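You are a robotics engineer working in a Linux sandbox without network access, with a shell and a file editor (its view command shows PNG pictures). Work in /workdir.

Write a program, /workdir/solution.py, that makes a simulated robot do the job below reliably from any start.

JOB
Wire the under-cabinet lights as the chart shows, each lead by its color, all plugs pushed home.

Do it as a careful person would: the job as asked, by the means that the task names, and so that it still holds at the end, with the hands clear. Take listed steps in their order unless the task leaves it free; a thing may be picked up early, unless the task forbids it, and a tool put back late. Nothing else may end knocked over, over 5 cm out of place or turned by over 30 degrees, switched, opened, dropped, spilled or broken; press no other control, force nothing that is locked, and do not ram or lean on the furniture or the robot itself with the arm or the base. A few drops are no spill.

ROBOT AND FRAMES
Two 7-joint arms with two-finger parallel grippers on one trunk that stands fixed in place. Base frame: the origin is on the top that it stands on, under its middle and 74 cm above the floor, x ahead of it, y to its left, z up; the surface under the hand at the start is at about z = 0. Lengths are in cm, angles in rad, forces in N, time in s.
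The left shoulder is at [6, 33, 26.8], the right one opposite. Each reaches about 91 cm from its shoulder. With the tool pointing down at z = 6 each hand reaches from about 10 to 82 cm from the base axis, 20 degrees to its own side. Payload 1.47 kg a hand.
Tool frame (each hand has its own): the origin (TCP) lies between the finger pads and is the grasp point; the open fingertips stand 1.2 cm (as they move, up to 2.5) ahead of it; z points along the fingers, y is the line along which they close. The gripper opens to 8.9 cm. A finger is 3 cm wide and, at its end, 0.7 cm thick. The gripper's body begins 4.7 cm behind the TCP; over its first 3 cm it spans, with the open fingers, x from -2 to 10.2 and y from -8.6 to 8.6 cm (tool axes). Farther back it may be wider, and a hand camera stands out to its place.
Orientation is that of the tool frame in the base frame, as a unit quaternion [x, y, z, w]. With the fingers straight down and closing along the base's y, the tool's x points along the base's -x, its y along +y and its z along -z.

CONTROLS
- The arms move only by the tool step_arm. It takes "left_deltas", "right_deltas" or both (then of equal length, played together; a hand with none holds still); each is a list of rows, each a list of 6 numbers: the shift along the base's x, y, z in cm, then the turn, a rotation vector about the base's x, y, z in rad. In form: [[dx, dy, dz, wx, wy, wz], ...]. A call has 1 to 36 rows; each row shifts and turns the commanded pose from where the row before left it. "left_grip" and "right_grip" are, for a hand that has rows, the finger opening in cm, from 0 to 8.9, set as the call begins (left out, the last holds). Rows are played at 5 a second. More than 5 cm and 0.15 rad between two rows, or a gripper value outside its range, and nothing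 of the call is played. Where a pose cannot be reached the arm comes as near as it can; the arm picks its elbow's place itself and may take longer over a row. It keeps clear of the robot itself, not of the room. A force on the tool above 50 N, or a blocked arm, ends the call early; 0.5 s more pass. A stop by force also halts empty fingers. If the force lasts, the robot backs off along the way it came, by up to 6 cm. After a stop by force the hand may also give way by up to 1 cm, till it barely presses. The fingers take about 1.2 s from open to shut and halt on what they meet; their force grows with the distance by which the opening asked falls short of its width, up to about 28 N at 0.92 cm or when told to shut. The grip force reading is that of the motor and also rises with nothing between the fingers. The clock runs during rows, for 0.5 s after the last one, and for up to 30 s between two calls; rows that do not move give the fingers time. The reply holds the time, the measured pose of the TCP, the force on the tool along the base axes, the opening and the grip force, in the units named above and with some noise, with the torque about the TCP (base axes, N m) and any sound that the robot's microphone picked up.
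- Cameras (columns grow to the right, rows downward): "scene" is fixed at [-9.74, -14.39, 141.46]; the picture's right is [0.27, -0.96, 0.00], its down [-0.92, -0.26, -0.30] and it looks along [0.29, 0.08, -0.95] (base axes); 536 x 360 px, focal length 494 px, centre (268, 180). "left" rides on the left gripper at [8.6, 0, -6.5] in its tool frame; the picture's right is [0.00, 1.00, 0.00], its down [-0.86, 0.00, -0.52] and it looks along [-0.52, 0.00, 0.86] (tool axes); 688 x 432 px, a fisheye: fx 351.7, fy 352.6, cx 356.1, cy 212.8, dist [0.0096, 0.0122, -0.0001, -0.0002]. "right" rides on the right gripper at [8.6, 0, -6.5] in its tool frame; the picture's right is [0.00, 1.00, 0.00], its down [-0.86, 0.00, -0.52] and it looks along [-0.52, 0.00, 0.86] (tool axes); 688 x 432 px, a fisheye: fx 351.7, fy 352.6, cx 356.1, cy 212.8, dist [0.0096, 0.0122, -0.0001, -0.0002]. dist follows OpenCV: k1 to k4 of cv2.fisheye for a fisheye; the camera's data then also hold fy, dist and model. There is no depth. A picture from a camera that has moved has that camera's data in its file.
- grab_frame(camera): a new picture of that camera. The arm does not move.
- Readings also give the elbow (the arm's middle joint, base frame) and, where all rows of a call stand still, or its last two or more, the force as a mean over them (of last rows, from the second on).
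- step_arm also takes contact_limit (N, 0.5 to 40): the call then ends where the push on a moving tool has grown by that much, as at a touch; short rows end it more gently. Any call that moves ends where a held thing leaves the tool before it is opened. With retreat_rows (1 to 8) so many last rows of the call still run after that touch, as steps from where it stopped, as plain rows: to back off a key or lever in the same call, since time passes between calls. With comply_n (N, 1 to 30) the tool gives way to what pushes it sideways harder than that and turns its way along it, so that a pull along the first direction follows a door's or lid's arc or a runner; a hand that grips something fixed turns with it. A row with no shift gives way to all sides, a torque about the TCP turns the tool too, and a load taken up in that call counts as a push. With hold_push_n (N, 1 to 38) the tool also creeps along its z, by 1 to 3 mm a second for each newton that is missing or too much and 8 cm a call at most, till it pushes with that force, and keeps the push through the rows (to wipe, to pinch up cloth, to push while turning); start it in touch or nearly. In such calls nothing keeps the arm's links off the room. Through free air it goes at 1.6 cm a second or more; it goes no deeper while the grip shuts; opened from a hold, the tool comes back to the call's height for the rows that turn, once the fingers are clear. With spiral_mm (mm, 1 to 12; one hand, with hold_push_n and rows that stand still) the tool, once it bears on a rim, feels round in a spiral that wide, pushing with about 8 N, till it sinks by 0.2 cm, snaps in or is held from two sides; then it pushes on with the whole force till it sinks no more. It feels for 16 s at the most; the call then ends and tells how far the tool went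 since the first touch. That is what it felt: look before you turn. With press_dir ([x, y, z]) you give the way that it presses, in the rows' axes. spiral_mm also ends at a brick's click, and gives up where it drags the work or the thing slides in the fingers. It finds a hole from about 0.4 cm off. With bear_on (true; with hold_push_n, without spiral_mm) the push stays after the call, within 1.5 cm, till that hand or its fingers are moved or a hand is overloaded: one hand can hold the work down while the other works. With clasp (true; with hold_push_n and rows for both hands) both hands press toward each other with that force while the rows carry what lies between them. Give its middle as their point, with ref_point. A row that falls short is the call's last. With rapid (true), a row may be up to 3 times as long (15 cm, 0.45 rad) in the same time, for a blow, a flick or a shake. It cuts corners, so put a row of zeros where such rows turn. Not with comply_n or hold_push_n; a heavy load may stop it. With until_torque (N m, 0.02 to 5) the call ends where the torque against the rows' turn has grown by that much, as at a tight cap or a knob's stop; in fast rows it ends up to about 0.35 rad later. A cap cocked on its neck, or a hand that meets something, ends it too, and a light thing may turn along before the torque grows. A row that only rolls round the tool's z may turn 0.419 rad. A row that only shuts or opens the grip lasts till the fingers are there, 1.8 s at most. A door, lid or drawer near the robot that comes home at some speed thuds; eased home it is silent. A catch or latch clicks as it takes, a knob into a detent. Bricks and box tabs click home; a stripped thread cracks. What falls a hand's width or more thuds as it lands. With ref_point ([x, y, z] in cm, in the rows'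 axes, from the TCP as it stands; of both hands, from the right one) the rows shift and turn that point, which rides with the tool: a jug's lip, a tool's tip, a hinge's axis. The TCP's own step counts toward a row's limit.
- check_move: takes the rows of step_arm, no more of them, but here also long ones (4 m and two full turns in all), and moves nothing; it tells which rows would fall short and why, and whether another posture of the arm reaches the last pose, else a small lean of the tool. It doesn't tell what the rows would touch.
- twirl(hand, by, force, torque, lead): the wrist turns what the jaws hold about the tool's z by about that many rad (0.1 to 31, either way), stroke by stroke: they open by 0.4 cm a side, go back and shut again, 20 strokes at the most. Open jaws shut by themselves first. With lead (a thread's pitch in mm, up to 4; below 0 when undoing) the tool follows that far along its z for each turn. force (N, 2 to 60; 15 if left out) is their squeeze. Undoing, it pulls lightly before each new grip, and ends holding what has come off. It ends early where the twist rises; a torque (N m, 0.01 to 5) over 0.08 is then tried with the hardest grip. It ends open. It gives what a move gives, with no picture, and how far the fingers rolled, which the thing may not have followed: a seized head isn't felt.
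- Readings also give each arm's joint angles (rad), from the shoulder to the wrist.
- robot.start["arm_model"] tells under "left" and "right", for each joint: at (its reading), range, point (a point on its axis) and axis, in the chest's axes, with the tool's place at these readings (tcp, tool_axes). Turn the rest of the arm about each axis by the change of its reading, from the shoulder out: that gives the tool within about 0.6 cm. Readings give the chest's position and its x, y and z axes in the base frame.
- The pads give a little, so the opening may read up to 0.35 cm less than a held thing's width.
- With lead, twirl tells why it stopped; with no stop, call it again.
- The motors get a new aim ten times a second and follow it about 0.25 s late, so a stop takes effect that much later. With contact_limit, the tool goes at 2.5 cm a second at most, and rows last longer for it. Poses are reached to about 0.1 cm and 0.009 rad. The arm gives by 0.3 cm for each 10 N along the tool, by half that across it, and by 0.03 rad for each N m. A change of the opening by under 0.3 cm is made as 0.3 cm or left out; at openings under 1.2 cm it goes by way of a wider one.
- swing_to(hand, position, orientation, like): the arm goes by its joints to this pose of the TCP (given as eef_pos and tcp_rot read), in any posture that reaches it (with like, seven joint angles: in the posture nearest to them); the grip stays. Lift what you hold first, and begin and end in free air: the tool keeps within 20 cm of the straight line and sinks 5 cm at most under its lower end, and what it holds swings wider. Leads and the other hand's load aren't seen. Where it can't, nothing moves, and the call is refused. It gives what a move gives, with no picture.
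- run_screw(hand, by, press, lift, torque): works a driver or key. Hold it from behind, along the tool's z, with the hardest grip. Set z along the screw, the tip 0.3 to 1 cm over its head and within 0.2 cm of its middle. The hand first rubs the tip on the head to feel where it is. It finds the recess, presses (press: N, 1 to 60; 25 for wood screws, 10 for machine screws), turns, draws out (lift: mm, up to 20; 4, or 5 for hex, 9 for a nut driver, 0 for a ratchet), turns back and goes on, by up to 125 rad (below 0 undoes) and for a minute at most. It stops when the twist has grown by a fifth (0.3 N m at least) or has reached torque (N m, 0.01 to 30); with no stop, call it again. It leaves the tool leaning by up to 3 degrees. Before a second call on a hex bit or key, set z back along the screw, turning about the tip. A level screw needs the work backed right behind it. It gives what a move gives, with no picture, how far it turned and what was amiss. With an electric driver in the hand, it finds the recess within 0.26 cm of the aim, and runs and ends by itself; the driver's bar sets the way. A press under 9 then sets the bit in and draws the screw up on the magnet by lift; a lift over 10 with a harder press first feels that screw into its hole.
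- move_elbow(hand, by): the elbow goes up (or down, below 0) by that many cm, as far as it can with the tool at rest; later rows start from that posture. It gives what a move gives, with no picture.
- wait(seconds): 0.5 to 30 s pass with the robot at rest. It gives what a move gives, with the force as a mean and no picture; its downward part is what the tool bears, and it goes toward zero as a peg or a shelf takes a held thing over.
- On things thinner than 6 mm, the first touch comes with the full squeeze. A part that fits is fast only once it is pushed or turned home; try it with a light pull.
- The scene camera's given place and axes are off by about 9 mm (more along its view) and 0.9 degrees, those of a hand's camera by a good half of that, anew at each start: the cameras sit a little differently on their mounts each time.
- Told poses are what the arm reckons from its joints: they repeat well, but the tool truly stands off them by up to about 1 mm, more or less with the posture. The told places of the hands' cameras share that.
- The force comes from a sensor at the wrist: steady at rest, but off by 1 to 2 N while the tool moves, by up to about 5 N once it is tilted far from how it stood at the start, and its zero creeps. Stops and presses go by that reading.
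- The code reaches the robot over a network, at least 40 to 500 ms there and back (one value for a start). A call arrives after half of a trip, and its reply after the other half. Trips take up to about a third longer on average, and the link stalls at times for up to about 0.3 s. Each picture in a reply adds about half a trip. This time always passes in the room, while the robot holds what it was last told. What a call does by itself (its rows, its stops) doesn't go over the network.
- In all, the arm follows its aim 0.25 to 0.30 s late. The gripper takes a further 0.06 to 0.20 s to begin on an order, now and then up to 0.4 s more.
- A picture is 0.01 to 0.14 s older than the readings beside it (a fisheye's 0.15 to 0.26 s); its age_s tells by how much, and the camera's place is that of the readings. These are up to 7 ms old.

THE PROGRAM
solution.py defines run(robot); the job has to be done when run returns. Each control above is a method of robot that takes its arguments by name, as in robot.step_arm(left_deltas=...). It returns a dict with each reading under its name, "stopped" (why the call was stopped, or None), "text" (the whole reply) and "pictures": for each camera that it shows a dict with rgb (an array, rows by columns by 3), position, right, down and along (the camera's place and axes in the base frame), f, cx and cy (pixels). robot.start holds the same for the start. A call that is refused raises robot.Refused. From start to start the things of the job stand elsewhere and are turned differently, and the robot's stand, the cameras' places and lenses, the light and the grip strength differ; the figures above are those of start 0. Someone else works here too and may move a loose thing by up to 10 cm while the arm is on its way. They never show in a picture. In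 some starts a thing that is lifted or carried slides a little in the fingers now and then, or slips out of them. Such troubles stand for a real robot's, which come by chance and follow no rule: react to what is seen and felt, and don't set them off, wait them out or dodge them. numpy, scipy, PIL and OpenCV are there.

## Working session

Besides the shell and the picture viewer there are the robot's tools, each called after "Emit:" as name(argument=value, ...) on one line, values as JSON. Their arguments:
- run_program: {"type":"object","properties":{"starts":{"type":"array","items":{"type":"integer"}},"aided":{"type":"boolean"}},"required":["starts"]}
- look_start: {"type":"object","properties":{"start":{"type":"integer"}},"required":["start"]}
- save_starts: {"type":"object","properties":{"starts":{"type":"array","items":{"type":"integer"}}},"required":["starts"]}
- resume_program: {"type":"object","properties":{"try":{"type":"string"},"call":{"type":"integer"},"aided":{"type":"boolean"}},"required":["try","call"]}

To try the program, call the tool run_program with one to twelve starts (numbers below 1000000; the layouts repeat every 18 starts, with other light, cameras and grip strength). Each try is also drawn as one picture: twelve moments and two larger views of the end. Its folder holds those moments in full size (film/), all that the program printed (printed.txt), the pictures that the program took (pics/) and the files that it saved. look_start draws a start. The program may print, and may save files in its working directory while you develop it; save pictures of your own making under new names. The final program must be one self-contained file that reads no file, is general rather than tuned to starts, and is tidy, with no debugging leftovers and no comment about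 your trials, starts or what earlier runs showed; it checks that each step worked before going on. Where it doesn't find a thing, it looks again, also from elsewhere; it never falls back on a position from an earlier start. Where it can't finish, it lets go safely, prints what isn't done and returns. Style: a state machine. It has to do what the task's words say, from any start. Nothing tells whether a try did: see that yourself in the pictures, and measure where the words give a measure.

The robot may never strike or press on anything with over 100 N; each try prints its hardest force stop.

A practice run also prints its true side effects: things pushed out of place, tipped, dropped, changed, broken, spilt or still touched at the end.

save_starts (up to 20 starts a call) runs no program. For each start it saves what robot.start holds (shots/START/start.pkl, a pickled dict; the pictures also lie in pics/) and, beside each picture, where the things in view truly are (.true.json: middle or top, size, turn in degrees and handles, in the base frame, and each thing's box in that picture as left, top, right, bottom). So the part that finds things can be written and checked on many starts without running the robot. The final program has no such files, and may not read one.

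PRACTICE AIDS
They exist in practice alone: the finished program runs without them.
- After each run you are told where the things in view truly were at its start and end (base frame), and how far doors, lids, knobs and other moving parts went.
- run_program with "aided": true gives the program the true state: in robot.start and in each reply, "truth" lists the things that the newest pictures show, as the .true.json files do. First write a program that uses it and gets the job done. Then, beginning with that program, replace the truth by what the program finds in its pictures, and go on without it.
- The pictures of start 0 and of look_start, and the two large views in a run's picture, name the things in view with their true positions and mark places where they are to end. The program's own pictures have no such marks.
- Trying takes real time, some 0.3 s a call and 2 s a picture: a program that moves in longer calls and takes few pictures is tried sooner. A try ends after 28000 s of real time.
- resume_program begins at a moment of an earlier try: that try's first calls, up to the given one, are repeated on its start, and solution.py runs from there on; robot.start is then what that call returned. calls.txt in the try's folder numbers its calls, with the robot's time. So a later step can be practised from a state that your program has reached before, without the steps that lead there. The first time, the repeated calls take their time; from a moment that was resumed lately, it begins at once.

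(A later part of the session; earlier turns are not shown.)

```bash
cd /workdir && sed -n 1,420p dev/main.py
```

```text
"""Wire the under-cabinet lights as the chart shows.

The hands find the board, calibrate their cameras on it, read the chart and locate the sockets.
Then plug after plug is picked from the bench, checked in the fingers and pushed home. A plug that
cannot be gripped where it lies is first pulled into the open. At the end every socket is inspected.

Lengths are in cm, angles in rad, all in the base frame. The "heading" of a hand is the direction of
its x axis (the camera's side) seen from above; a plug is held with its pin along the heading.
"""
from collections import Counter
from copy import copy
from dataclasses import dataclass, replace
from itertools import combinations, product

import cv2
import numpy as np
from scipy.optimize import least_squares
from scipy.spatial import ConvexHull
from scipy.spatial.transform import Rotation

# The robot.
SIDE = {'left': 1, 'right': -1}
OTHER_HAND = {'left': 'right', 'right': 'left'}
SHOULDER = {'left': np.array([6.0, 33.0]), 'right': np.array([6.0, -33.0])}
ELBOW_UP = [0.0, -0.5, 0.0, 2.4, 0.0, 1.2, 0.0]
FINGERS_DOWN = Rotation.from_quat([1, 0, 0, 0])
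CAMERA_MOUNT = np.array([8.6, 0.0, -6.5])
CAMERA_TILT = 0.542
WRIST_LENGTH = 25.0
WRIST_RANGE = 2.6           # how far the heading may turn from the line shoulder - wrist
SHOULDER_Z = 26.8
REACH = (21.5, 68.0)        # from the shoulder to the wrist
FINGERTIP = 2.5             # ahead of the TCP while the fingers are nearly shut
FINGER_HALF_WIDTH = 1.5
FINGER_THICKNESS = 0.8
KNUCKLE_THICKNESS = 1.7     # of a finger at the height of the sockets, with its tip on the bench
OPEN_TIP_CORNER = (0.75, 1.02)      # of a wide open finger: how far outside its pad, and ahead of the TCP
UP = np.array([0.0, 0.0, 1.0])

# The plugs, measured from the middle of the body.
BODY_HALF = 1.3
PLUG_RADIUS = 0.6
PIN_TIP = 2.3
SLEEVE_END = -2.3
CORD_REACH = 30.0
RIM_RADIUS = 0.39           # of the bright ring round a socket's hole

# Handling.
WIDE_OPEN = 8.9
OPENING = 2.2
GRIP_Z = FINGERTIP + 0.2
HIGH_GRIP_Z = FINGERTIP + 0.55   # passes over cords that lie beside the plug
CARRY_Z = 8.0
TOUCH_FORCE = 5.0
PUSH_FORCE = 24.0
PULL_FORCE = 22.0           # the most with which a plug is drawn out of a socket
MAX_ROUNDS = 60
PLUG_SCORE = 0.55           # the least match of a plug's outline; a perfect one is 1.45
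HOLD_SCORE = 2.0            # the least contrast along a held plug's outline
CLUTTER_COST = 6.0          # for each cm2 of other things under the fingers
PLUG_GRIPS = (              # kind, place along the plug, opening, height, cost
    ('firm', -0.6, OPENING, GRIP_Z, 0.0), ('firm', -0.6, 1.8, GRIP_Z, 0.1), ('firm', -1.0, 1.8, GRIP_Z, 0.2),
    ('firm', -1.4, 1.8, GRIP_Z, 0.4), ('firm', -0.7, 1.8, HIGH_GRIP_Z, 0.6), ('body', -2.0, 1.8, GRIP_Z, 1.2),
    ('body', 0.4, 1.8, GRIP_Z, 1.2), ('body', 1.2, 1.8, GRIP_Z, 1.25), ('body', 2.0, 1.8, GRIP_Z, 1.3),
    ('body', -1.8, 1.8, HIGH_GRIP_Z, 1.5), ('body', 1.8, 1.8, HIGH_GRIP_Z, 1.5))
CALIBRATION_VIEWS = (       # distance, turn of the hand, tilt, roll
    (30, 1.2, 0.15, 0.0), (28, 0.0, 0.3, 0.0), (27, 0.4, 0.6, 0.3), (30, 0.8, 0.15, -0.35),
    (26, 1.5, 0.65, 0.0), (30, 2.0, 0.2, 0.35), (28, 2.4, 0.6, -0.2))

# Colours: a lead's log(r/g), log(b/g) against the bench, and what an ink absorbs of r, g, b.
LEAD_CHROMA = {'yellow': (0.07, -1.2), 'red': (1.0, 0.1), 'blue': (-0.62, 0.81), 'green': (-0.93, -0.38)}
INKS = {'yellow': (0.1, 0.25, 1.0), 'red': (0.15, 1.0, 1.0), 'blue': (1.0, 0.7, 0.2),
        'green': (1.0, 0.35, 0.8), 'black': (1.0, 1.0, 1.0)}


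# ---------------------------------------------------------------- geometry

def unit(angle):
    return np.array([np.cos(angle), np.sin(angle)])


def angle_of(vector):
    return float(np.arctan2(vector[1], vector[0]))


def wrap(angle):
    return (angle + np.pi) % (2 * np.pi) - np.pi


def distance(a, b):
    return float(np.linalg.norm(np.subtract(a, b)))


def distance_to_segment(point, a, b):
    share = np.clip((point - a) @ (b - a) / max((b - a) @ (b - a), 1e-9), 0, 1)
    return distance(point, a + share * (b - a))


def rectangle(centre, heading, back, front, half_width):
    """The corners of a rectangle that lies along heading."""
    local = np.array([[back, -half_width], [front, -half_width], [front, half_width], [back, half_width]])
    return centre + local @ np.array([unit(heading), unit(heading + np.pi / 2)])


def prism(outline, low, high):
    return np.array([[*corner, z] for corner in outline for z in (low, high)])


def disc(radius):
    size = 2 * int(round(radius)) + 1
    return cv2.getStructuringElement(cv2.MORPH_ELLIPSE, (size, size))


def fill_hull(image, pixels):
    hull = cv2.convexHull(np.round(np.clip(pixels, -9000, 9000) * 16).astype(np.int32))
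    return cv2.fillConvexPoly(image, hull, 1, shift=4)


@dataclass
class Pose:
    """A pose of the TCP; without pitch and roll the fingers point straight down."""
    pos: np.ndarray
    heading: float
    pitch: float = 0.0
    roll: float = 0.0

    @property
    def rot(self):
        return Rotation.from_euler('ZYX', [self.heading, self.pitch, self.roll]) * FINGERS_DOWN

    def at_height(self, z):
        return replace(self, pos=np.r_[self.pos[:2], z])

    def advanced(self, by):
        return replace(self, pos=self.pos + by * np.r_[unit(self.heading), 0.0])

    def azimuth(self, hand):
        wrist = self.pos - self.rot.apply([0, 0, WRIST_LENGTH])
        return angle_of(wrist[:2] - SHOULDER[hand])

    def twist(self, hand):
        return wrap(self.heading - self.azimuth(hand))


def camera_on(target, away, heading, tilt, roll=0.0):
    """The pose from which a hand's camera looks at target, leaning by tilt from straight down."""
    pose = Pose(target, heading, tilt - CAMERA_TILT, roll)
    axis = np.array([-np.sin(CAMERA_TILT), 0.0, np.cos(CAMERA_TILT)])
    return replace(pose, pos=target - pose.rot.apply(CAMERA_MOUNT + away * axis))


def can_reach(hand, point, heading):
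    arm = point - SHOULDER[hand]
    return REACH[0] < np.linalg.norm(arm) < REACH[1] and abs(wrap(heading - angle_of(arm))) < WRIST_RANGE


@dataclass
class Board:
    """The board's front: its middle, the direction into the sockets, and its length."""
    middle: np.ndarray
    heading: float
    length: float

    def point(self, depth, left, z):
        """Base coordinates of points so far behind the front and to the left of its middle."""
        depth, left, z = (a[..., None] for a in np.broadcast_arrays(depth, left, z))
        flat = self.middle + depth * unit(self.heading) + left * unit(self.heading + np.pi / 2)
        return np.concatenate([flat, z], -1)

    def depth(self, point):
        return (point[..., :2] - self.middle) @ unit(self.heading)

    def left(self, point):
        return (point[..., :2] - self.middle) @ unit(self.heading + np.pi / 2)

    def outline(self):
        return rectangle(self.middle, self.heading, -0.3, 25.0, self.length / 2 + 2)


@dataclass(eq=False)
class Socket:
    pos: np.ndarray
    heading: float
    colour: str
    filled: bool = False
    redone: bool = False    # its plug did not look home and was pushed in anew

    def plug_centre(self):
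        return self.pos[:2] - BODY_HALF * unit(self.heading)

    def plug_outline(self, cord=0.0):
        return rectangle(self.plug_centre(), self.heading, SLEEVE_END - cord, BODY_HALF, PLUG_RADIUS + 0.2)


@dataclass(eq=False)
class Plug:
    colour: str
    centre: np.ndarray
    heading: float
    score: float
    map: 'BenchMap'


@dataclass
class Grip:
    """Where to take a lead: 'firm' on the plug and fit for pushing, 'body' on the plug, or 'cord'."""
    kind: str
    point: np.ndarray
    heading: float
    along: float            # from the plug's middle towards its pin
    opening: float
    z: float
    cost: float             # how poor a choice it is
    flip: float = 0.0       # pi where the hand faces against the plug

    def pose(self):
        return Pose(np.r_[self.point, self.z], self.heading + self.flip)

    def hold(self):
        return Hold(np.array([-self.along, 0.0, self.z - PLUG_RADIUS]))


@dataclass
class Hold:
    """How a plug sits in the fingers: its middle in the tool frame, and how far its nose dips."""
    centre: np.ndarray
    dip: float = 0.0

    def pose(self, tip, heading):
        """The hand's pose that holds the plug level with the tip of its pin at this point."""
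        pose = Pose(tip, heading, -self.dip)
        return replace(pose, pos=tip - pose.rot.apply(self.centre + PIN_TIP * np.insert(unit(self.dip), 1, 0.0)))

    def fit_for_pushing(self):
        """Whether the fingers hold enough of the plug, and stay off the board when it is home."""
        edge = np.array([[FINGER_HALF_WIDTH, FINGERTIP], [FINGER_HALF_WIDTH, self.centre[2] - 1.5]])
        ahead = (edge - self.centre[[0, 2]]) @ unit(self.dip)
        return -0.4 < ahead.max() < BODY_HALF - 0.05 and 0.8 < self.centre[2] < FINGERTIP + 0.15 and self.dip < 0.55


# ---------------------------------------------------------------- camera and arms

class View:
    """A fisheye picture with its camera. A mount is a shift and a turn in the camera's own axes."""

    def __init__(self, picture, tool, gap, mount):
        self.rgb = np.ascontiguousarray(picture['rgb'])
        u, _, v = np.linalg.svd(np.array([picture['right'], picture['down'], picture['along']], float).T)
        self.told_axes, self.told_eye = u @ v, np.array(picture['position'], float)
        self.focal = np.array([picture['f'], picture['fy']])
        self.middle = np.array([picture['cx'], picture['cy']])
        self.lens = np.r_[np.array(picture['dist'])[::-1], 1.0]
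        self.set_mount(np.zeros(6) if mount is None else mount)
        self.tool, self.gap = tool, gap
        self.clear = self.unobstructed(40 if mount is None else 3)

    def set_mount(self, mount):
        self.eye = self.told_eye + self.told_axes @ mount[:3]
        self.axes = self.told_axes @ Rotation.from_rotvec(mount[3:]).as_matrix()

    def project(self, points):
        local = (points - self.eye) @ self.axes
        radius = np.hypot(local[..., 0], local[..., 1]) + 1e-12
        angle = np.arctan2(radius, local[..., 2])
        scale = angle * np.polyval(self.lens, angle ** 2) / radius
        return local[..., :2] * scale[..., None] * self.focal + self.middle

    def rays(self, pixels):
        """The directions of pixels in the camera's own axes."""
        flat = (pixels - self.middle) / self.focal
        angle = radius = np.linalg.norm(flat, axis=-1) + 1e-12
        for _ in range(6):
            angle = radius / np.polyval(self.lens, angle ** 2)
        return np.concatenate([flat * (np.sin(angle) / radius)[..., None], np.cos(angle)[..., None]], -1)

    def unobstructed(self, margin):
        """The pixels that lie inside the lens's circle and are not hidden by the fingers."""
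        hidden = np.zeros(self.rgb.shape[:2], np.uint8)
        parts = ((FINGERTIP, 0.8, FINGER_THICKNESS), (0.9, -1.6, 1.45), (-1.6, -4.0, 4.0))
        for side, (front, back, thickness) in product((1, -1), parts):
            corners = product((-FINGER_HALF_WIDTH, FINGER_HALF_WIDTH),
                              (side * self.gap / 2, side * (self.gap / 2 + thickness)), (front, back))
            fill_hull(hidden, self.project(self.tool.pos + self.tool.rot.apply(list(corners))))
        rows, columns = np.indices(hidden.shape)
        inside = np.hypot(columns - self.middle[0], rows - self.middle[1]) < 1.03 * self.focal[0]
        return (inside & (cv2.dilate(hidden, disc(margin)) == 0)).astype(np.uint8)

    def sample(self, points):
        """The colours at a grid of points, and which of the points are in plain view."""
        pixels = self.project(points).astype(np.float32)
        colours = cv2.remap(self.rgb, pixels, None, cv2.INTER_CUBIC, borderMode=cv2.BORDER_REPLICATE)
        return colours, cv2.remap(self.clear, pixels, None, cv2.INTER_NEAREST) > 0


class Rig:
    """The robot with its latest readings."""

    def __init__(self, robot):
        self.robot = robot
        self.reply = robot.start
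        self.mounts = {}
        self.popped = False         # a plug was heard leaving its socket

    def call(self, control, **arguments):
        self.reply = control(**arguments)
        self.popped |= self.heard('pop')

    def pose(self, hand):
        angles = (Rotation.from_quat(self.reply[f'{hand}_tcp_rot']) * FINGERS_DOWN.inv()).as_euler('ZYX')
        return Pose(np.array(self.reply[f'{hand}_eef_pos'], float), *angles)

    def gap(self, hand):
        return self.reply[f'{hand}_finger_gap']

    def heard(self, sound):
        return sound in str(self.reply.get('heard'))

    def is_at(self, hand, goal, tolerance):
        pose = self.pose(hand)
        return distance(pose.pos, goal.pos) < tolerance and (pose.rot * goal.rot.inv()).magnitude() < tolerance / 8

    def move(self, goals, limit=None, stride=3.0, tolerance=0.3):
        """Move hands in straight lines, turning each wrist the way that stays within its range."""
        def coordinates(hand, pose):
            return np.r_[pose.pos, pose.azimuth(hand) + pose.twist(hand), pose.pitch, pose.roll]

        ends = {hand: (coordinates(hand, self.pose(hand)), coordinates(hand, goal)) for hand, goal in goals.items()}
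        count = 1 + int(max(max(distance(a[:3], b[:3]) / stride, np.abs(b - a)[3:].sum() / 0.13)
                            for a, b in ends.values()))
        rows = {}
        for hand, (a, b) in ends.items():
            poses = [Pose(c[:3], *c[3:]) for c in np.linspace(a, b, count + 1)]
            rows[hand] = [np.r_[q.pos - p.pos, (q.rot * p.rot.inv()).as_rotvec()].tolist()
                          for p, q in zip(poses, poses[1:])] + [[0.0] * 6] * 2
        options = {} if limit is None else {'contact_limit': limit}
        for first in range(0, count + 2, 36):
            self.call(self.robot.step_arm, **{f'{hand}_deltas': rows[hand][first:first + 36] for hand in rows},
                      **options)
            if self.reply['stopped']:
                return False
        return all(self.is_at(hand, goal, tolerance) for hand, goal in goals.items())

    def feel(self, hand, goal, stride=1.0):
        """Move one hand, stopping at a touch."""
        return self.move({hand: goal}, TOUCH_FORCE, stride)

    def settle(self, hand, goal):
        """Move one hand and take out the error that is left."""
        if self.feel(hand, goal) and not self.is_at(hand, goal, 0.08):
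            self.feel(hand, goal)
        return self.is_at(hand, goal, 0.3)

    def swing(self, hand, goal):
        """Go to a pose in free air by the joints, ending with the elbow up."""
        like = np.array(ELBOW_UP)
        like[0], like[6] = -SIDE[hand] * goal.azimuth(hand), SIDE[hand] * goal.twist(hand)
        try:
            self.call(self.robot.swing_to, hand=hand, position=goal.pos.tolist(),
                      orientation=goal.rot.as_quat().tolist(), like=like.tolist())
        except self.robot.Refused:
            return self.move({hand: goal}, tolerance=1.0)
        return self.is_at(hand, goal, 1.0)

    def set_grip(self, hand, opening):
        self.call(self.robot.step_arm, **{f'{hand}_deltas': [[0.0] * 6] * 5, f'{hand}_grip': opening})

    def push(self, hand, heading):
        """Press level along heading, feeling round for the hole."""
        self.call(self.robot.step_arm, **{f'{hand}_deltas': [[0.0] * 6] * 4}, hold_push_n=PUSH_FORCE,
                  spiral_mm=5, press_dir=[*unit(heading).tolist(), 0.0])

    def look(self, hand):
        picture = self.robot.grab_frame(camera=hand)['pictures'][hand]
        return View(picture, self.pose(hand), self.gap(hand), self.mounts.get(hand))


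# ---------------------------------------------------------------- finding the board, the sockets and the chart

def log_colours(rgb):
    return np.log(rgb.astype(np.float32) + 4)


def level_grid(centre, half, step, z):
    """Points on a level plane; rows run along x, columns along y."""
    x, y = np.meshgrid(*(c + np.arange(-h, h, step) for c, h in zip(centre, half)), indexing='ij')
    return np.dstack([x, y, np.full_like(x, z)])


def find_board(views):
    """The long grey and green plate that lies across the wooden bench, or None."""
    grid = level_grid((45, 0), (25, 75), 0.25, 2.0)
    plate, nearest = np.zeros(grid.shape[:2], bool), np.full(grid.shape[:2], np.inf)
    for view in views:
        rgb, seen = view.sample(grid)
        colours = cv2.GaussianBlur(log_colours(rgb), (0, 0), 1.0)
        warmth = colours[..., 0] - colours[..., 2]
        away = np.where(seen, np.linalg.norm(grid - view.eye, axis=-1), np.inf)
        plate = np.where(away < nearest, warmth < np.percentile(warmth[seen], 70) - 0.18, plate)
        nearest = np.minimum(away, nearest)
    plate = cv2.morphologyEx(plate.astype(np.uint8), cv2.MORPH_CLOSE, disc(2))
    count, labels = cv2.connectedComponents(cv2.morphologyEx(plate, cv2.MORPH_OPEN, disc(10)))
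    for label in np.argsort(-np.bincount(labels.ravel(), minlength=count)[1:])[:3] + 1:
        centre, size, degrees = cv2.minAreaRect(grid[labels == label][:, :2].astype(np.float32))
        heading = wrap(2 * np.radians(degrees + (90 if size[0] > size[1] else 0))) / 2
        if 50 < max(size) < 110 and 8 < min(size) < 36 and abs(heading) < 0.7:
            return Board(centre - min(size) / 2 * unit(heading), heading, max(size))
    return None


def peak_offset(patch):
    """Where a sharp peak lies in the 3 x 3 patch round it (row, column), or None."""
    slope = np.array([patch[2, 1] - patch[0, 1], patch[1, 2] - patch[1, 0]]) / 2
    mixed = (patch[2, 2] + patch[0, 0] - patch[0, 2] - patch[2, 0]) / 4
    curve = np.array([[patch[2, 1] + patch[0, 1] - 2 * patch[1, 1], mixed],
                      [mixed, patch[1, 2] + patch[1, 0] - 2 * patch[1, 1]]])
    return -np.linalg.solve(curve, slope) if np.linalg.eigvalsh(curve)[1] < -0.004 else None


def track_corners(views, anchor):
    """The pixels of corners of the first view in all views (corner, view, 2), NaN where not found."""
```

```bash
cd /workdir && sed -n 420,830p dev/main.py
```

```text
    """The pixels of corners of the first view in all views (corner, view, 2), NaN where not found."""
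    step, half, search = 0.07, 11, 34
    grid = level_grid(anchor[:2], (16, 24), step, anchor[2])
    greys, usable = [], []
    for view in views:
        rgb, seen = view.sample(grid)
        greys.append(cv2.GaussianBlur(rgb.mean(-1).astype(np.float32), (0, 0), 1.0))
        usable.append(cv2.erode(seen.astype(np.uint8), np.ones((2 * half + 3,) * 2, np.uint8)))
    edge = half + search
    inner = np.pad(usable[0][edge:-edge, edge:-edge], edge)
    corners = cv2.goodFeaturesToTrack(greys[0], 250, 0.002, 14, mask=inner, blockSize=13)
    corners = [] if corners is None else corners[:, 0].astype(int)
    tracks = np.full((len(corners), len(views), 2), np.nan)
    for track, (column, row) in zip(tracks, corners):
        template = greys[0][row - half:row + half + 1, column - half:column + half + 1]
        for index, view in enumerate(views):
            window = greys[index][row - edge:row + edge + 1, column - edge:column + edge + 1]
            match = cv2.matchTemplate(window, template, cv2.TM_CCOEFF_NORMED)
            a, b = np.unravel_index(match.argmax(), match.shape)
            found = (row + a - search, column + b - search)
            if match[a, b] > 0.88 and 0 < min(a, b) and max(a, b) < 2 * search and usable[index][found]:
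                offset = peak_offset(match[a - 1:a + 2, b - 1:b + 2].astype(float))
                if offset is not None and np.abs(offset).max() < 1:
                    track[index] = view.project(grid[found] + step * np.r_[offset, 0.0])
    return tracks[np.isfinite(tracks[..., 0]).sum(1) >= 4]


def intersect(eyes, directions, weights):
    """The points nearest to bundles of rays, and the vector by which each ray misses its point."""
    across = np.eye(3) - directions[..., :, None] * directions[..., None, :]
    weighted = across * weights[..., None, None]
    points = np.linalg.solve(weighted.sum(-3) + 1e-9 * np.eye(3), (weighted @ eyes[..., None]).sum(-3))[..., 0]
    return points, (across @ (points[..., None, :] - eyes)[..., None])[..., 0]


def fingertip_corners(views):
    """The outer front corners of the fingertips: where they are in the first view's scene, and their pixels."""
    view = copy(views[0])
    view.rgb = np.minimum(np.sort([other.rgb for other in views], axis=0)[-2], 110)    # only the fingers stay dark
    span = np.arange(-0.45, 0.45, 0.01)

    def on_front(y, z):
        local = np.stack(np.broadcast_arrays(FINGER_HALF_WIDTH, y, z), -1)
        return view.tool.pos + local @ view.tool.rot.as_matrix().T

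    def edge(y, z):
        slope = np.gradient(cv2.GaussianBlur(view.sample(on_front(y, z))[0].mean(-1), (0, 0), 2).mean(0))
        return np.average(span, weights=np.clip(slope - slope.max() / 2, 1e-9, None))

    corners, pixels = [], []
    for side in (1, -1):
        y, z = side * (view.gap / 2 + OPEN_TIP_CORNER[0]), OPEN_TIP_CORNER[1]
        found_y = y + side * edge(y + side * span, z - np.linspace(0.5, 1.2, 20)[:, None])
        found_z = z + edge(found_y - side * np.linspace(0.12, 0.42, 12)[:, None], z + span)
        corners.append(on_front(y, z))
        pixels.append(view.project(on_front(found_y, found_z)))
    return np.array(corners), np.array(pixels)


def calibrate(views, anchor):
    """The camera's true mount, or None.

    With the true mount the rays to each corner in the scene meet, and the wide open fingertips show where they are.
    """
    tracks = track_corners(views, anchor)
    if len(tracks) < 20:
        return None
    seen = np.isfinite(tracks[..., 0])
    rays = [view.rays(np.nan_to_num(tracks[:, index])) for index, view in enumerate(views)]
    weights, tips = seen.astype(float), None

    def pixel_errors(mount):
        for view in views:
            view.set_mount(mount)
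        eyes = np.array([view.eye for view in views])
        points, misses = intersect(eyes, np.stack([r @ view.axes.T for r, view in zip(rays, views)], 1), weights)
        return misses / np.linalg.norm(points[:, None] - eyes, axis=-1, keepdims=True) * views[0].focal[0]

    def residuals(mount):
        scene = pixel_errors(mount) * np.sqrt(weights)[..., None]
        fingers = [] if tips is None else 4 * (views[0].project(tips[0]) - tips[1]).ravel()
        return np.r_[scene.ravel(), fingers, mount[:3], mount[3:] / 0.02]

    mount = np.zeros(6)
    for scale in (8, 4, 2, 1, 0.8, 0.7, 0.6, 0.6):
        mount = least_squares(residuals, mount, x_scale=[1, 1, 1, 0.03, 0.03, 0.03], max_nfev=6).x
        errors = np.linalg.norm(pixel_errors(mount), axis=-1)
        weights = seen * (1e-6 + 1 / (1 + (errors / scale) ** 2) ** 2)
        if scale <= 1:
            tips = fingertip_corners(views)
    return mount if np.median(errors[seen]) < 0.9 and np.linalg.norm(mount[:3]) < 2.5 else None


def hole_likeness(view, grid):
    """How clearly a view shows a dark disc in a lighter rim at each point of an upright grid, and where it sees."""
    step = distance(grid[0, 0], grid[0, 1])
    rgb, seen = view.sample(grid)
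    light = cv2.GaussianBlur(np.log(rgb.mean(-1).astype(np.float32) + 12), (0, 0), 0.045 / step)

    def shifted(radius, angle):
        matrix = np.c_[np.eye(2), -radius / step * unit(angle)]
        return cv2.warpAffine(light, matrix, light.shape[::-1], borderMode=cv2.BORDER_REPLICATE)

    rims = [shifted(RIM_RADIUS, angle) - shifted(RIM_RADIUS / 2, angle) for angle in np.arange(16) * np.pi / 8]
    return np.sort(rims, 0)[:6].mean(0), cv2.erode(seen.astype(np.uint8), disc(0.45 / step))


def peaks_of(score, size, least):
    return (score == cv2.dilate(score, np.ones((size, size), np.uint8))) & (score > least)


def find_front(views, board):
    """The board as its clearest holes show it, and their height. None where too few of them lie on a line."""
    eyes, sightings = [], []
    for view in views:
        grid = board.point(0.0, *np.meshgrid(board.left(view.eye) + np.arange(-20, 20, 0.03), np.arange(1, 5.6, 0.03)))
        directions = grid[peaks_of(np.multiply(*hole_likeness(view, grid)), 31, 0.2)] - view.eye
        if len(directions):
            eyes.append(view.eye)
            sightings.append(directions / np.linalg.norm(directions, axis=1, keepdims=True))
    candidates = []
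    for a, b in combinations(range(len(eyes)), 2):
        pairs = np.array(list(product(sightings[a], sightings[b])))
        points, misses = intersect(np.array([eyes[a], eyes[b]]), pairs, np.ones(pairs.shape[:2]))
        for point in points[(np.linalg.norm(misses[:, 0], axis=1) < 0.1) & (np.abs(board.depth(points)) < 4)]:
            offsets = [np.linalg.norm(np.cross(rays, point - eye), axis=1) for eye, rays in zip(eyes, sightings)]
            nearest = np.array([rays[offset.argmin()] for rays, offset in zip(sightings, offsets)])
            agree = np.array([offset.min() < 0.2 for offset in offsets], float)
            candidates.append((agree.sum(), intersect(np.array(eyes), nearest, agree)[0]))
    holes = []
    for _, point in sorted(candidates, key=lambda candidate: -candidate[0]):
        if len(holes) < 14 and all(distance(point, hole) > 1.0 for hole in holes):
            holes.append(point)
    holes = np.array(holes)
    lines = [holes[np.linalg.norm(np.cross(holes - a, b - a), axis=1) / distance(a, b) < 0.25]
             for a, b in combinations(holes, 2)]
    line = max(lines, key=len, default=[])
    if len(line) < 6:
        return None
    middle = line.mean(0)
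    axis = np.linalg.svd((line - middle)[:, :2])[2][0]
    front = middle[:2] + ((board.middle - middle[:2]) @ axis) * axis
    return Board(front, wrap(2 * angle_of(axis) + np.pi) / 2, board.length), middle[2]


def find_holes(views, board, height, wanted):
    """The holes on which the views agree, from left to right. None unless just the wanted number stands out."""
    half = board.length / 2 + 2
    grid = board.point(0.0, *np.meshgrid(np.arange(half, -half, -0.03), height + np.arange(-0.75, 0.75, 0.03)))
    total, weights = 0.0, 1e-3
    for view in views:
        likeness, seen = hole_likeness(view, grid)
        weight = seen * (20 / np.linalg.norm(grid - view.eye, axis=-1)) ** 6
        total, weights = total + weight * likeness, weights + weight
    score = (total / weights)[18:-18]
    rows, columns = np.nonzero(peaks_of(score, 61, 0.0))
    clarity = np.r_[score[rows, columns], np.zeros(wanted + 1)]
    order = np.argsort(-clarity)
    if clarity[order[wanted - 1]] < max(2.5 * clarity[order[wanted]], 0.05):
        return None
    return [board.point(0.0, board.left(grid[0, column]), height) for column in np.sort(columns[order[:wanted]])]


def read_chart(view, board):
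    """The colours of the lead ends that the chart draws into its row of devices, from left to right, or None.

    Just under the devices, which it draws in the board's order, a level line cuts every lead twice.
    """
    step = 0.07
    left, z = np.meshgrid(np.arange(32, -32, -step), np.arange(0, 28, 2 * step))
    rgb, seen = view.sample(board.point(25.0, left, z))
    colours = cv2.GaussianBlur(log_colours(rgb), (0, 0), 1.0)
    ground = cv2.morphologyEx(colours, cv2.MORPH_CLOSE, np.ones((1, int(2.2 / step) | 1), np.uint8))
    off_paper = ground - np.median(ground[seen & (np.abs(left) < 12)], axis=0)
    on_paper = (np.ptp(off_paper, axis=-1) < 0.25) & (np.abs(off_paper.mean(-1)) < 0.6)
    absorbed = ground - colours
    inked = seen & on_paper & (absorbed.max(-1) > 0.5)
    names, inks = list(INKS), np.array([np.array(ink) / np.linalg.norm(ink) for ink in INKS.values()])
    votes = Counter()
    for row, strokes in zip(absorbed, inked):
        runs = np.flatnonzero(np.diff(np.r_[0, strokes, 0])).reshape(-1, 2)
        ends = tuple(names[(inks @ row[a:b].mean(0)).argmax()] for a, b in runs if (b - a) * step > 0.2)
        if set(Counter(ends).values()) == {2}:
            votes[ends] += 1
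    complete = [ends for ends in votes if len(ends) == 2 * len(INKS) and votes[ends] >= 8]
    return max(complete, key=votes.get, default=None)


# ---------------------------------------------------------------- finding and gripping plugs

class BenchMap:
    """A view laid out on a level plane, sorted into bench, metal and the colours of the leads.

    Solids are convex things, given by their corners, that hide the bench and are in the fingers' way.
    """

    def __init__(self, view, centre, half, step, z, solids):
        self.eye, self.step, self.z, self.solids = view.eye, step, z, solids
        grid = level_grid(centre, half, step, z)
        self.origin, self.shape = grid[0, 0, :2], grid.shape[:2]
        rgb, seen = view.sample(grid)
        self.seen = np.pad((seen & ~self.draw(self.on_plane(solid) for solid in solids))[1:-1, 1:-1], 1)
        contrast = self.against_bench(log_colours(rgb))
        chroma, light = contrast[..., [0, 2]] - contrast[..., [1]], contrast.mean(-1)
        leads = np.array(list(LEAD_CHROMA.values()), np.float32)
        lengths = np.linalg.norm(leads, axis=1)
        likeness = chroma @ (leads / lengths[:, None]).T
        self.masks = {}
        for index, colour in enumerate(LEAD_CHROMA):
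            least = (0.48 if colour == 'blue' else 0.35) * lengths[index]    # grey looks bluish on wood
            self.masks[colour] = self.seen & (likeness.argmax(-1) == index) & (likeness[..., index] > least)
        coloured = np.any(list(self.masks.values()), axis=0)
        grey = self.seen & ~coloured & (chroma[..., 1] - chroma[..., 0] > 0.2)
        dark = self.seen & ~coloured & (light < -0.62)
        sheen = grey & (light < -0.2) & self.thick(grey | dark, 0.4)     # a black plug's top is as light as a pin
        self.masks['black'] = dark | sheen
        self.leads = coloured | self.masks['black']
        self.metal = grey & ~self.leads
        self.bench = self.seen & ~self.leads & ~self.metal

    def against_bench(self, colours):
        """Log colours less that of the bare bench around them."""
        contrast = colours - (np.median(colours[self.seen], axis=0) if self.seen.any() else 0)
        bare = self.seen & (np.ptp(contrast, axis=-1) < 0.22) & (np.abs(contrast.mean(-1)) < 0.6)
        layers = np.dstack([contrast * bare[..., None], bare]).astype(np.float32)
        coarse = cv2.resize(layers, None, fx=self.step / 0.5, fy=self.step / 0.5, interpolation=cv2.INTER_AREA)
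        smooth = cv2.resize(cv2.GaussianBlur(coarse, (0, 0), 3.0), bare.shape[::-1])
        return contrast - smooth[..., :3] / (smooth[..., 3:] + 1e-3)

    def pixel(self, points):
        return ((points[..., :2] - self.origin) / self.step)[..., ::-1]

    def on_plane(self, points):
        """Where points above or below the plane appear on it."""
        return self.eye[:2] + (points - self.eye)[:, :2] * (self.eye[2] - self.z) / (self.eye[2] - points[:, 2:])

    def draw(self, shapes):
        image = np.zeros(self.shape, np.uint8)
        for shape in shapes:
            fill_hull(image, self.pixel(shape))
        return image > 0

    def lookup(self, image, points):
        pixels = self.pixel(points).reshape(1, -1, 2).astype(np.float32)
        return cv2.remap(image, pixels, None, cv2.INTER_LINEAR).reshape(points.shape[:-1])

    def grown(self, mask, by):
        return cv2.dilate(mask.astype(np.uint8), disc(by / self.step)) > 0

    def thick(self, mask, radius):
        """The parts of a mask that a disc of this radius fits into."""
        return self.grown(~self.grown(~mask, radius), radius)

    def silhouette(self, centre, heading, back, front, half_width, half_height=0.0):
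        box = prism(rectangle(centre, heading, back, front, half_width), self.z - half_height, self.z + half_height)
        return self.on_plane(box)

    def template(self, centre, heading, reach):
        """The weights with which own colour, bench and metal speak for a plug that lies so."""
        span = np.arange(-reach, reach + 1) * self.step
        points = centre + np.dstack(np.meshgrid(span, span, indexing='ij'))

        def outside(*box):
            sides = ConvexHull(self.silhouette(centre, heading, *box)).equations
            return np.max([points @ side[:2] + side[2] for side in sides], axis=0)

        def within(beyond, margin=0.0):
            return np.clip(0.5 + (margin - beyond) / self.step, 0, 1)

        to_body = outside(-BODY_HALF, BODY_HALF, PLUG_RADIUS - 0.02, PLUG_RADIUS - 0.1)
        to_tail = outside(SLEEVE_END - 1.0, 0.0, 0.24)
        body = within(to_body)
        tail = within(to_tail) * (1 - body)
        pin = within(outside(0.0, PIN_TIP, 0.26)) * (1 - body)
        rim = within(to_body, 0.5) * (1 - body) * (1 - within(to_tail, 0.2)) * (1 - pin)
        body, tail, pin, rim = (part / part.sum() for part in (body, tail, pin, rim))
        return np.dstack([body + 0.25 * tail - 0.2 * pin - 0.8 * rim, -body - 0.25 * tail - 0.1 * pin,
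                          0.2 * pin]).astype(np.float32)

    def fit(self, colour, near, radius, headings):
        """The plug of this colour that best explains the map round near."""
        reach, play = int(3.4 / self.step), int(radius / self.step)
        layers = np.dstack([self.masks[colour], self.bench, self.metal]).astype(np.float32)
        patch = cv2.getRectSubPix(layers, (2 * (reach + play) + 1,) * 2, tuple(self.pixel(near)))
        fits = []
        for heading in headings:
            match = cv2.matchTemplate(patch, self.template(near, heading, reach), cv2.TM_CCORR)
            shift = (np.array(np.unravel_index(match.argmax(), match.shape)) - play) * self.step
            fits.append(Plug(colour, near + shift, heading, float(match.max()), self))
        return max(fits, key=lambda plug: plug.score)

    def find_plugs(self, colour):
        """The plugs of this colour, the clearest first."""
        fill = cv2.GaussianBlur(self.masks[colour].astype(np.float32), (0, 0), 0.45 / self.step)
        peaks = np.argwhere((fill > 0.5) & (fill == cv2.dilate(fill, np.ones((int(1.5 / self.step),) * 2))))
        spots = []
        for spot in self.origin + self.step * peaks[np.argsort(-fill[tuple(peaks.T)])]:
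            if len(spots) < 6 and all(distance(spot, other) > 1.0 for other in spots):
                spots.append(spot)
        rough = [self.fit(colour, spot, 1.3, np.arange(24) * np.pi / 12) for spot in spots]
        plugs = [self.fit(colour, plug.centre, 0.4, plug.heading + np.linspace(-0.18, 0.18, 13)) for plug in rough]
        return distinct(plug for plug in plugs if plug.score > PLUG_SCORE)

    def trace_cord(self, plug):
        """Points along the cord behind a plug: (point, heading towards the plug, distance from its middle)."""
        own = self.masks[plug.colour]
        evidence = cv2.GaussianBlur((own + 0.4 * (self.leads & ~own)).astype(np.float32), (0, 0), 0.12 / self.step)
        point, heading, cord = plug.centre + SLEEVE_END * unit(plug.heading), plug.heading, []
        turns = np.linspace(-0.4, 0.4, 17)
        for along in np.arange(SLEEVE_END - 0.5, -12, -0.5):
            ahead = point - unit(heading + turns).T[:, None] * np.linspace(0.3, 1.4, 6)[:, None]
            support = self.lookup(evidence, ahead).mean(1) - 0.3 * turns ** 2
            if support.max() < 0.25:
                break
            heading += turns[support.argmax()]
            point = point - 0.5 * unit(heading)
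            cord.append((point, heading, along))
        return cord

    def obstacles(self, plug, cord):
        """What is in the fingers' way, apart from this plug and its cord: all of it, and the tall part of it."""
        own = self.draw([self.silhouette(plug.centre, plug.heading, -BODY_HALF - 0.25, BODY_HALF + 0.25, 0.82, 0.6),
                         rectangle(plug.centre, plug.heading, SLEEVE_END - 0.3, PIN_TIP + 0.4, 0.6),
                         *(rectangle(point, heading, -0.6, 0.6, 0.5) for point, heading, _ in cord)])
        thick = self.thick(self.leads & ~own, 0.4)
        top = self.draw([rectangle(plug.centre, plug.heading, -BODY_HALF, BODY_HALF, 0.3)])
        foreign = self.leads & ~self.masks[plug.colour]
        across = foreign & self.grown(~self.grown(~foreign, 0.1) & top, 1.8)
        tall = thick | across | (self.metal & self.grown(thick, 1.1) & ~own) | self.draw(self.solids)
        return tall | (self.leads & ~own), tall

    def grips(self, plug):
        """All ways to take a plug or its cord, with the area of other things under the fingers in their cost."""
        cord = self.trace_cord(plug)
        everything, tall = self.obstacles(plug, cord)
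        clutter = {GRIP_Z: everything + 0.1 * ~self.seen, HIGH_GRIP_Z: tall + 0.1 * ~self.seen + 0.02 * everything}
        grips = [Grip(kind, plug.centre + along * unit(plug.heading), plug.heading, along, opening, z, cost)
                 for kind, along, opening, z, cost in PLUG_GRIPS]
        grips += [Grip('cord', point, heading, along, 1.4, GRIP_Z - 0.05, 1.6 - 0.04 * along)
                  for point, heading, along in cord[1:]]
        for grip in grips:
            reach = FINGER_HALF_WIDTH + 0.1
            under = self.draw([rectangle(grip.point, grip.heading, -reach, reach, grip.opening / 2 + FINGER_THICKNESS)])
            grip.cost += CLUTTER_COST * clutter[max(grip.z, GRIP_Z)][under].sum() * self.step ** 2
        return grips

    def room(self, plug):
        """The distance to the nearest other thing from every point of the map."""
        everything, _ = self.obstacles(plug, self.trace_cord(plug))
        return self.step * cv2.distanceTransform((self.seen & ~everything).astype(np.uint8), cv2.DIST_L2, 5)


def distinct(plugs):
    """The clearest of the sightings of each plug, the clearest plug first."""
    kept = []
    for plug in sorted(plugs, key=lambda sighting: -sighting.score):
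        if all(distance(plug.centre, other.centre) > 1.1 for other in kept):
            kept.append(plug)
    return kept


def held_outline(on_edge):
    """Points (along, aside, up) on the outline that a held plug shows its camera, with their normals and weights."""
    def top(aside):
        return 0.8 - aside if on_edge else 0.52

    ahead, behind, outward = (1, 0, 0), (-1, 0, 0), (0, 1, 0)
    half = [((1.26, aside, -top(aside)), ahead, 1) for aside in (0.34, 0.42)]
    half += [((-1.43, aside, top(aside)), behind, 1) for aside in (0.40, 0.46)]
    half += [((1.05, PLUG_RADIUS, up), outward, 1) for up in (-0.2, 0.1)]
    half += [((along, 0.24, 0), outward, 0.5) for along in (1.6, 1.85)]
    half += [((BODY_HALF, 0.06, 0.24), behind, 2), ((2.26, 0.05, -0.13), ahead, 1)]
    points, normals, weights = (np.array(column, float) for column in zip(*half))
    return np.r_[points, points * [1, -1, 1]], np.r_[normals, normals * [1, -1, 1]], np.r_[weights, weights]


def find_hold(view, expected):
    """How the plug sits in the fingers, by the contrast along its outline. None if no plug shows there."""
    image = cv2.GaussianBlur(np.sqrt(view.rgb.astype(np.float32)), (0, 0), 0.7)
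    points, normals, weights = held_outline(view.gap > 1.45)
    along, aside, up = np.concatenate([points - 0.05 * normals, points + 0.05 * normals]).T

    def contrast(holds):
        x, y, z, dip = holds.T[..., None]
        local = np.dstack([x + along * np.cos(dip) + up * np.sin(dip), y + aside,
                           z + along * np.sin(dip) - up * np.cos(dip)])
        pixels = view.project(view.tool.pos + local @ view.tool.rot.as_matrix().T).astype(np.float32)
        inside, outside = np.split(cv2.remap(image, pixels, None, cv2.INTER_LINEAR), 2, axis=1)
        return np.linalg.norm(inside - outside, axis=-1) ** 0.7 @ weights / weights.sum()

    sight = (expected.centre - view.tool.rot.inv().apply(view.eye - view.tool.pos))[[0, 2]]
    x, z = sight / np.linalg.norm(sight)
    ways = np.array([[z, 0, -x, 0], [0, 1, 0, 0], [x, 0, z, 0], [0, 0, 0, 1]])    # across the sight line and along it
    best = np.r_[expected.centre, expected.dip]
    for spans, steps in (((1.2, 0.06, 1.2, 0.525), (0.05, 0.12, 0.3, 0.075)),
                         ((0.06, 0.09, 0.4, 0.1), (0.02, 0.03, 0.08, 0.02)),
                         ((0.03, 0.02, 0.2, 0.05), (0.01, 0.02, 0.04, 0.01))):
        shifts = product(*(np.arange(-span, span + step / 2, step) for span, step in zip(spans, steps)))
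        holds = best + np.array(list(shifts)) @ ways
        scores = contrast(holds)
        best = holds[scores.argmax()]
    return Hold(best[:3], best[3]) if scores.max() > HOLD_SCORE else None


# ---------------------------------------------------------------- the job

class Wiring:
    """The state machine. Each state does one step, checks it, and returns the next state."""

    def __init__(self, robot):
        self.rig = Rig(robot)
```

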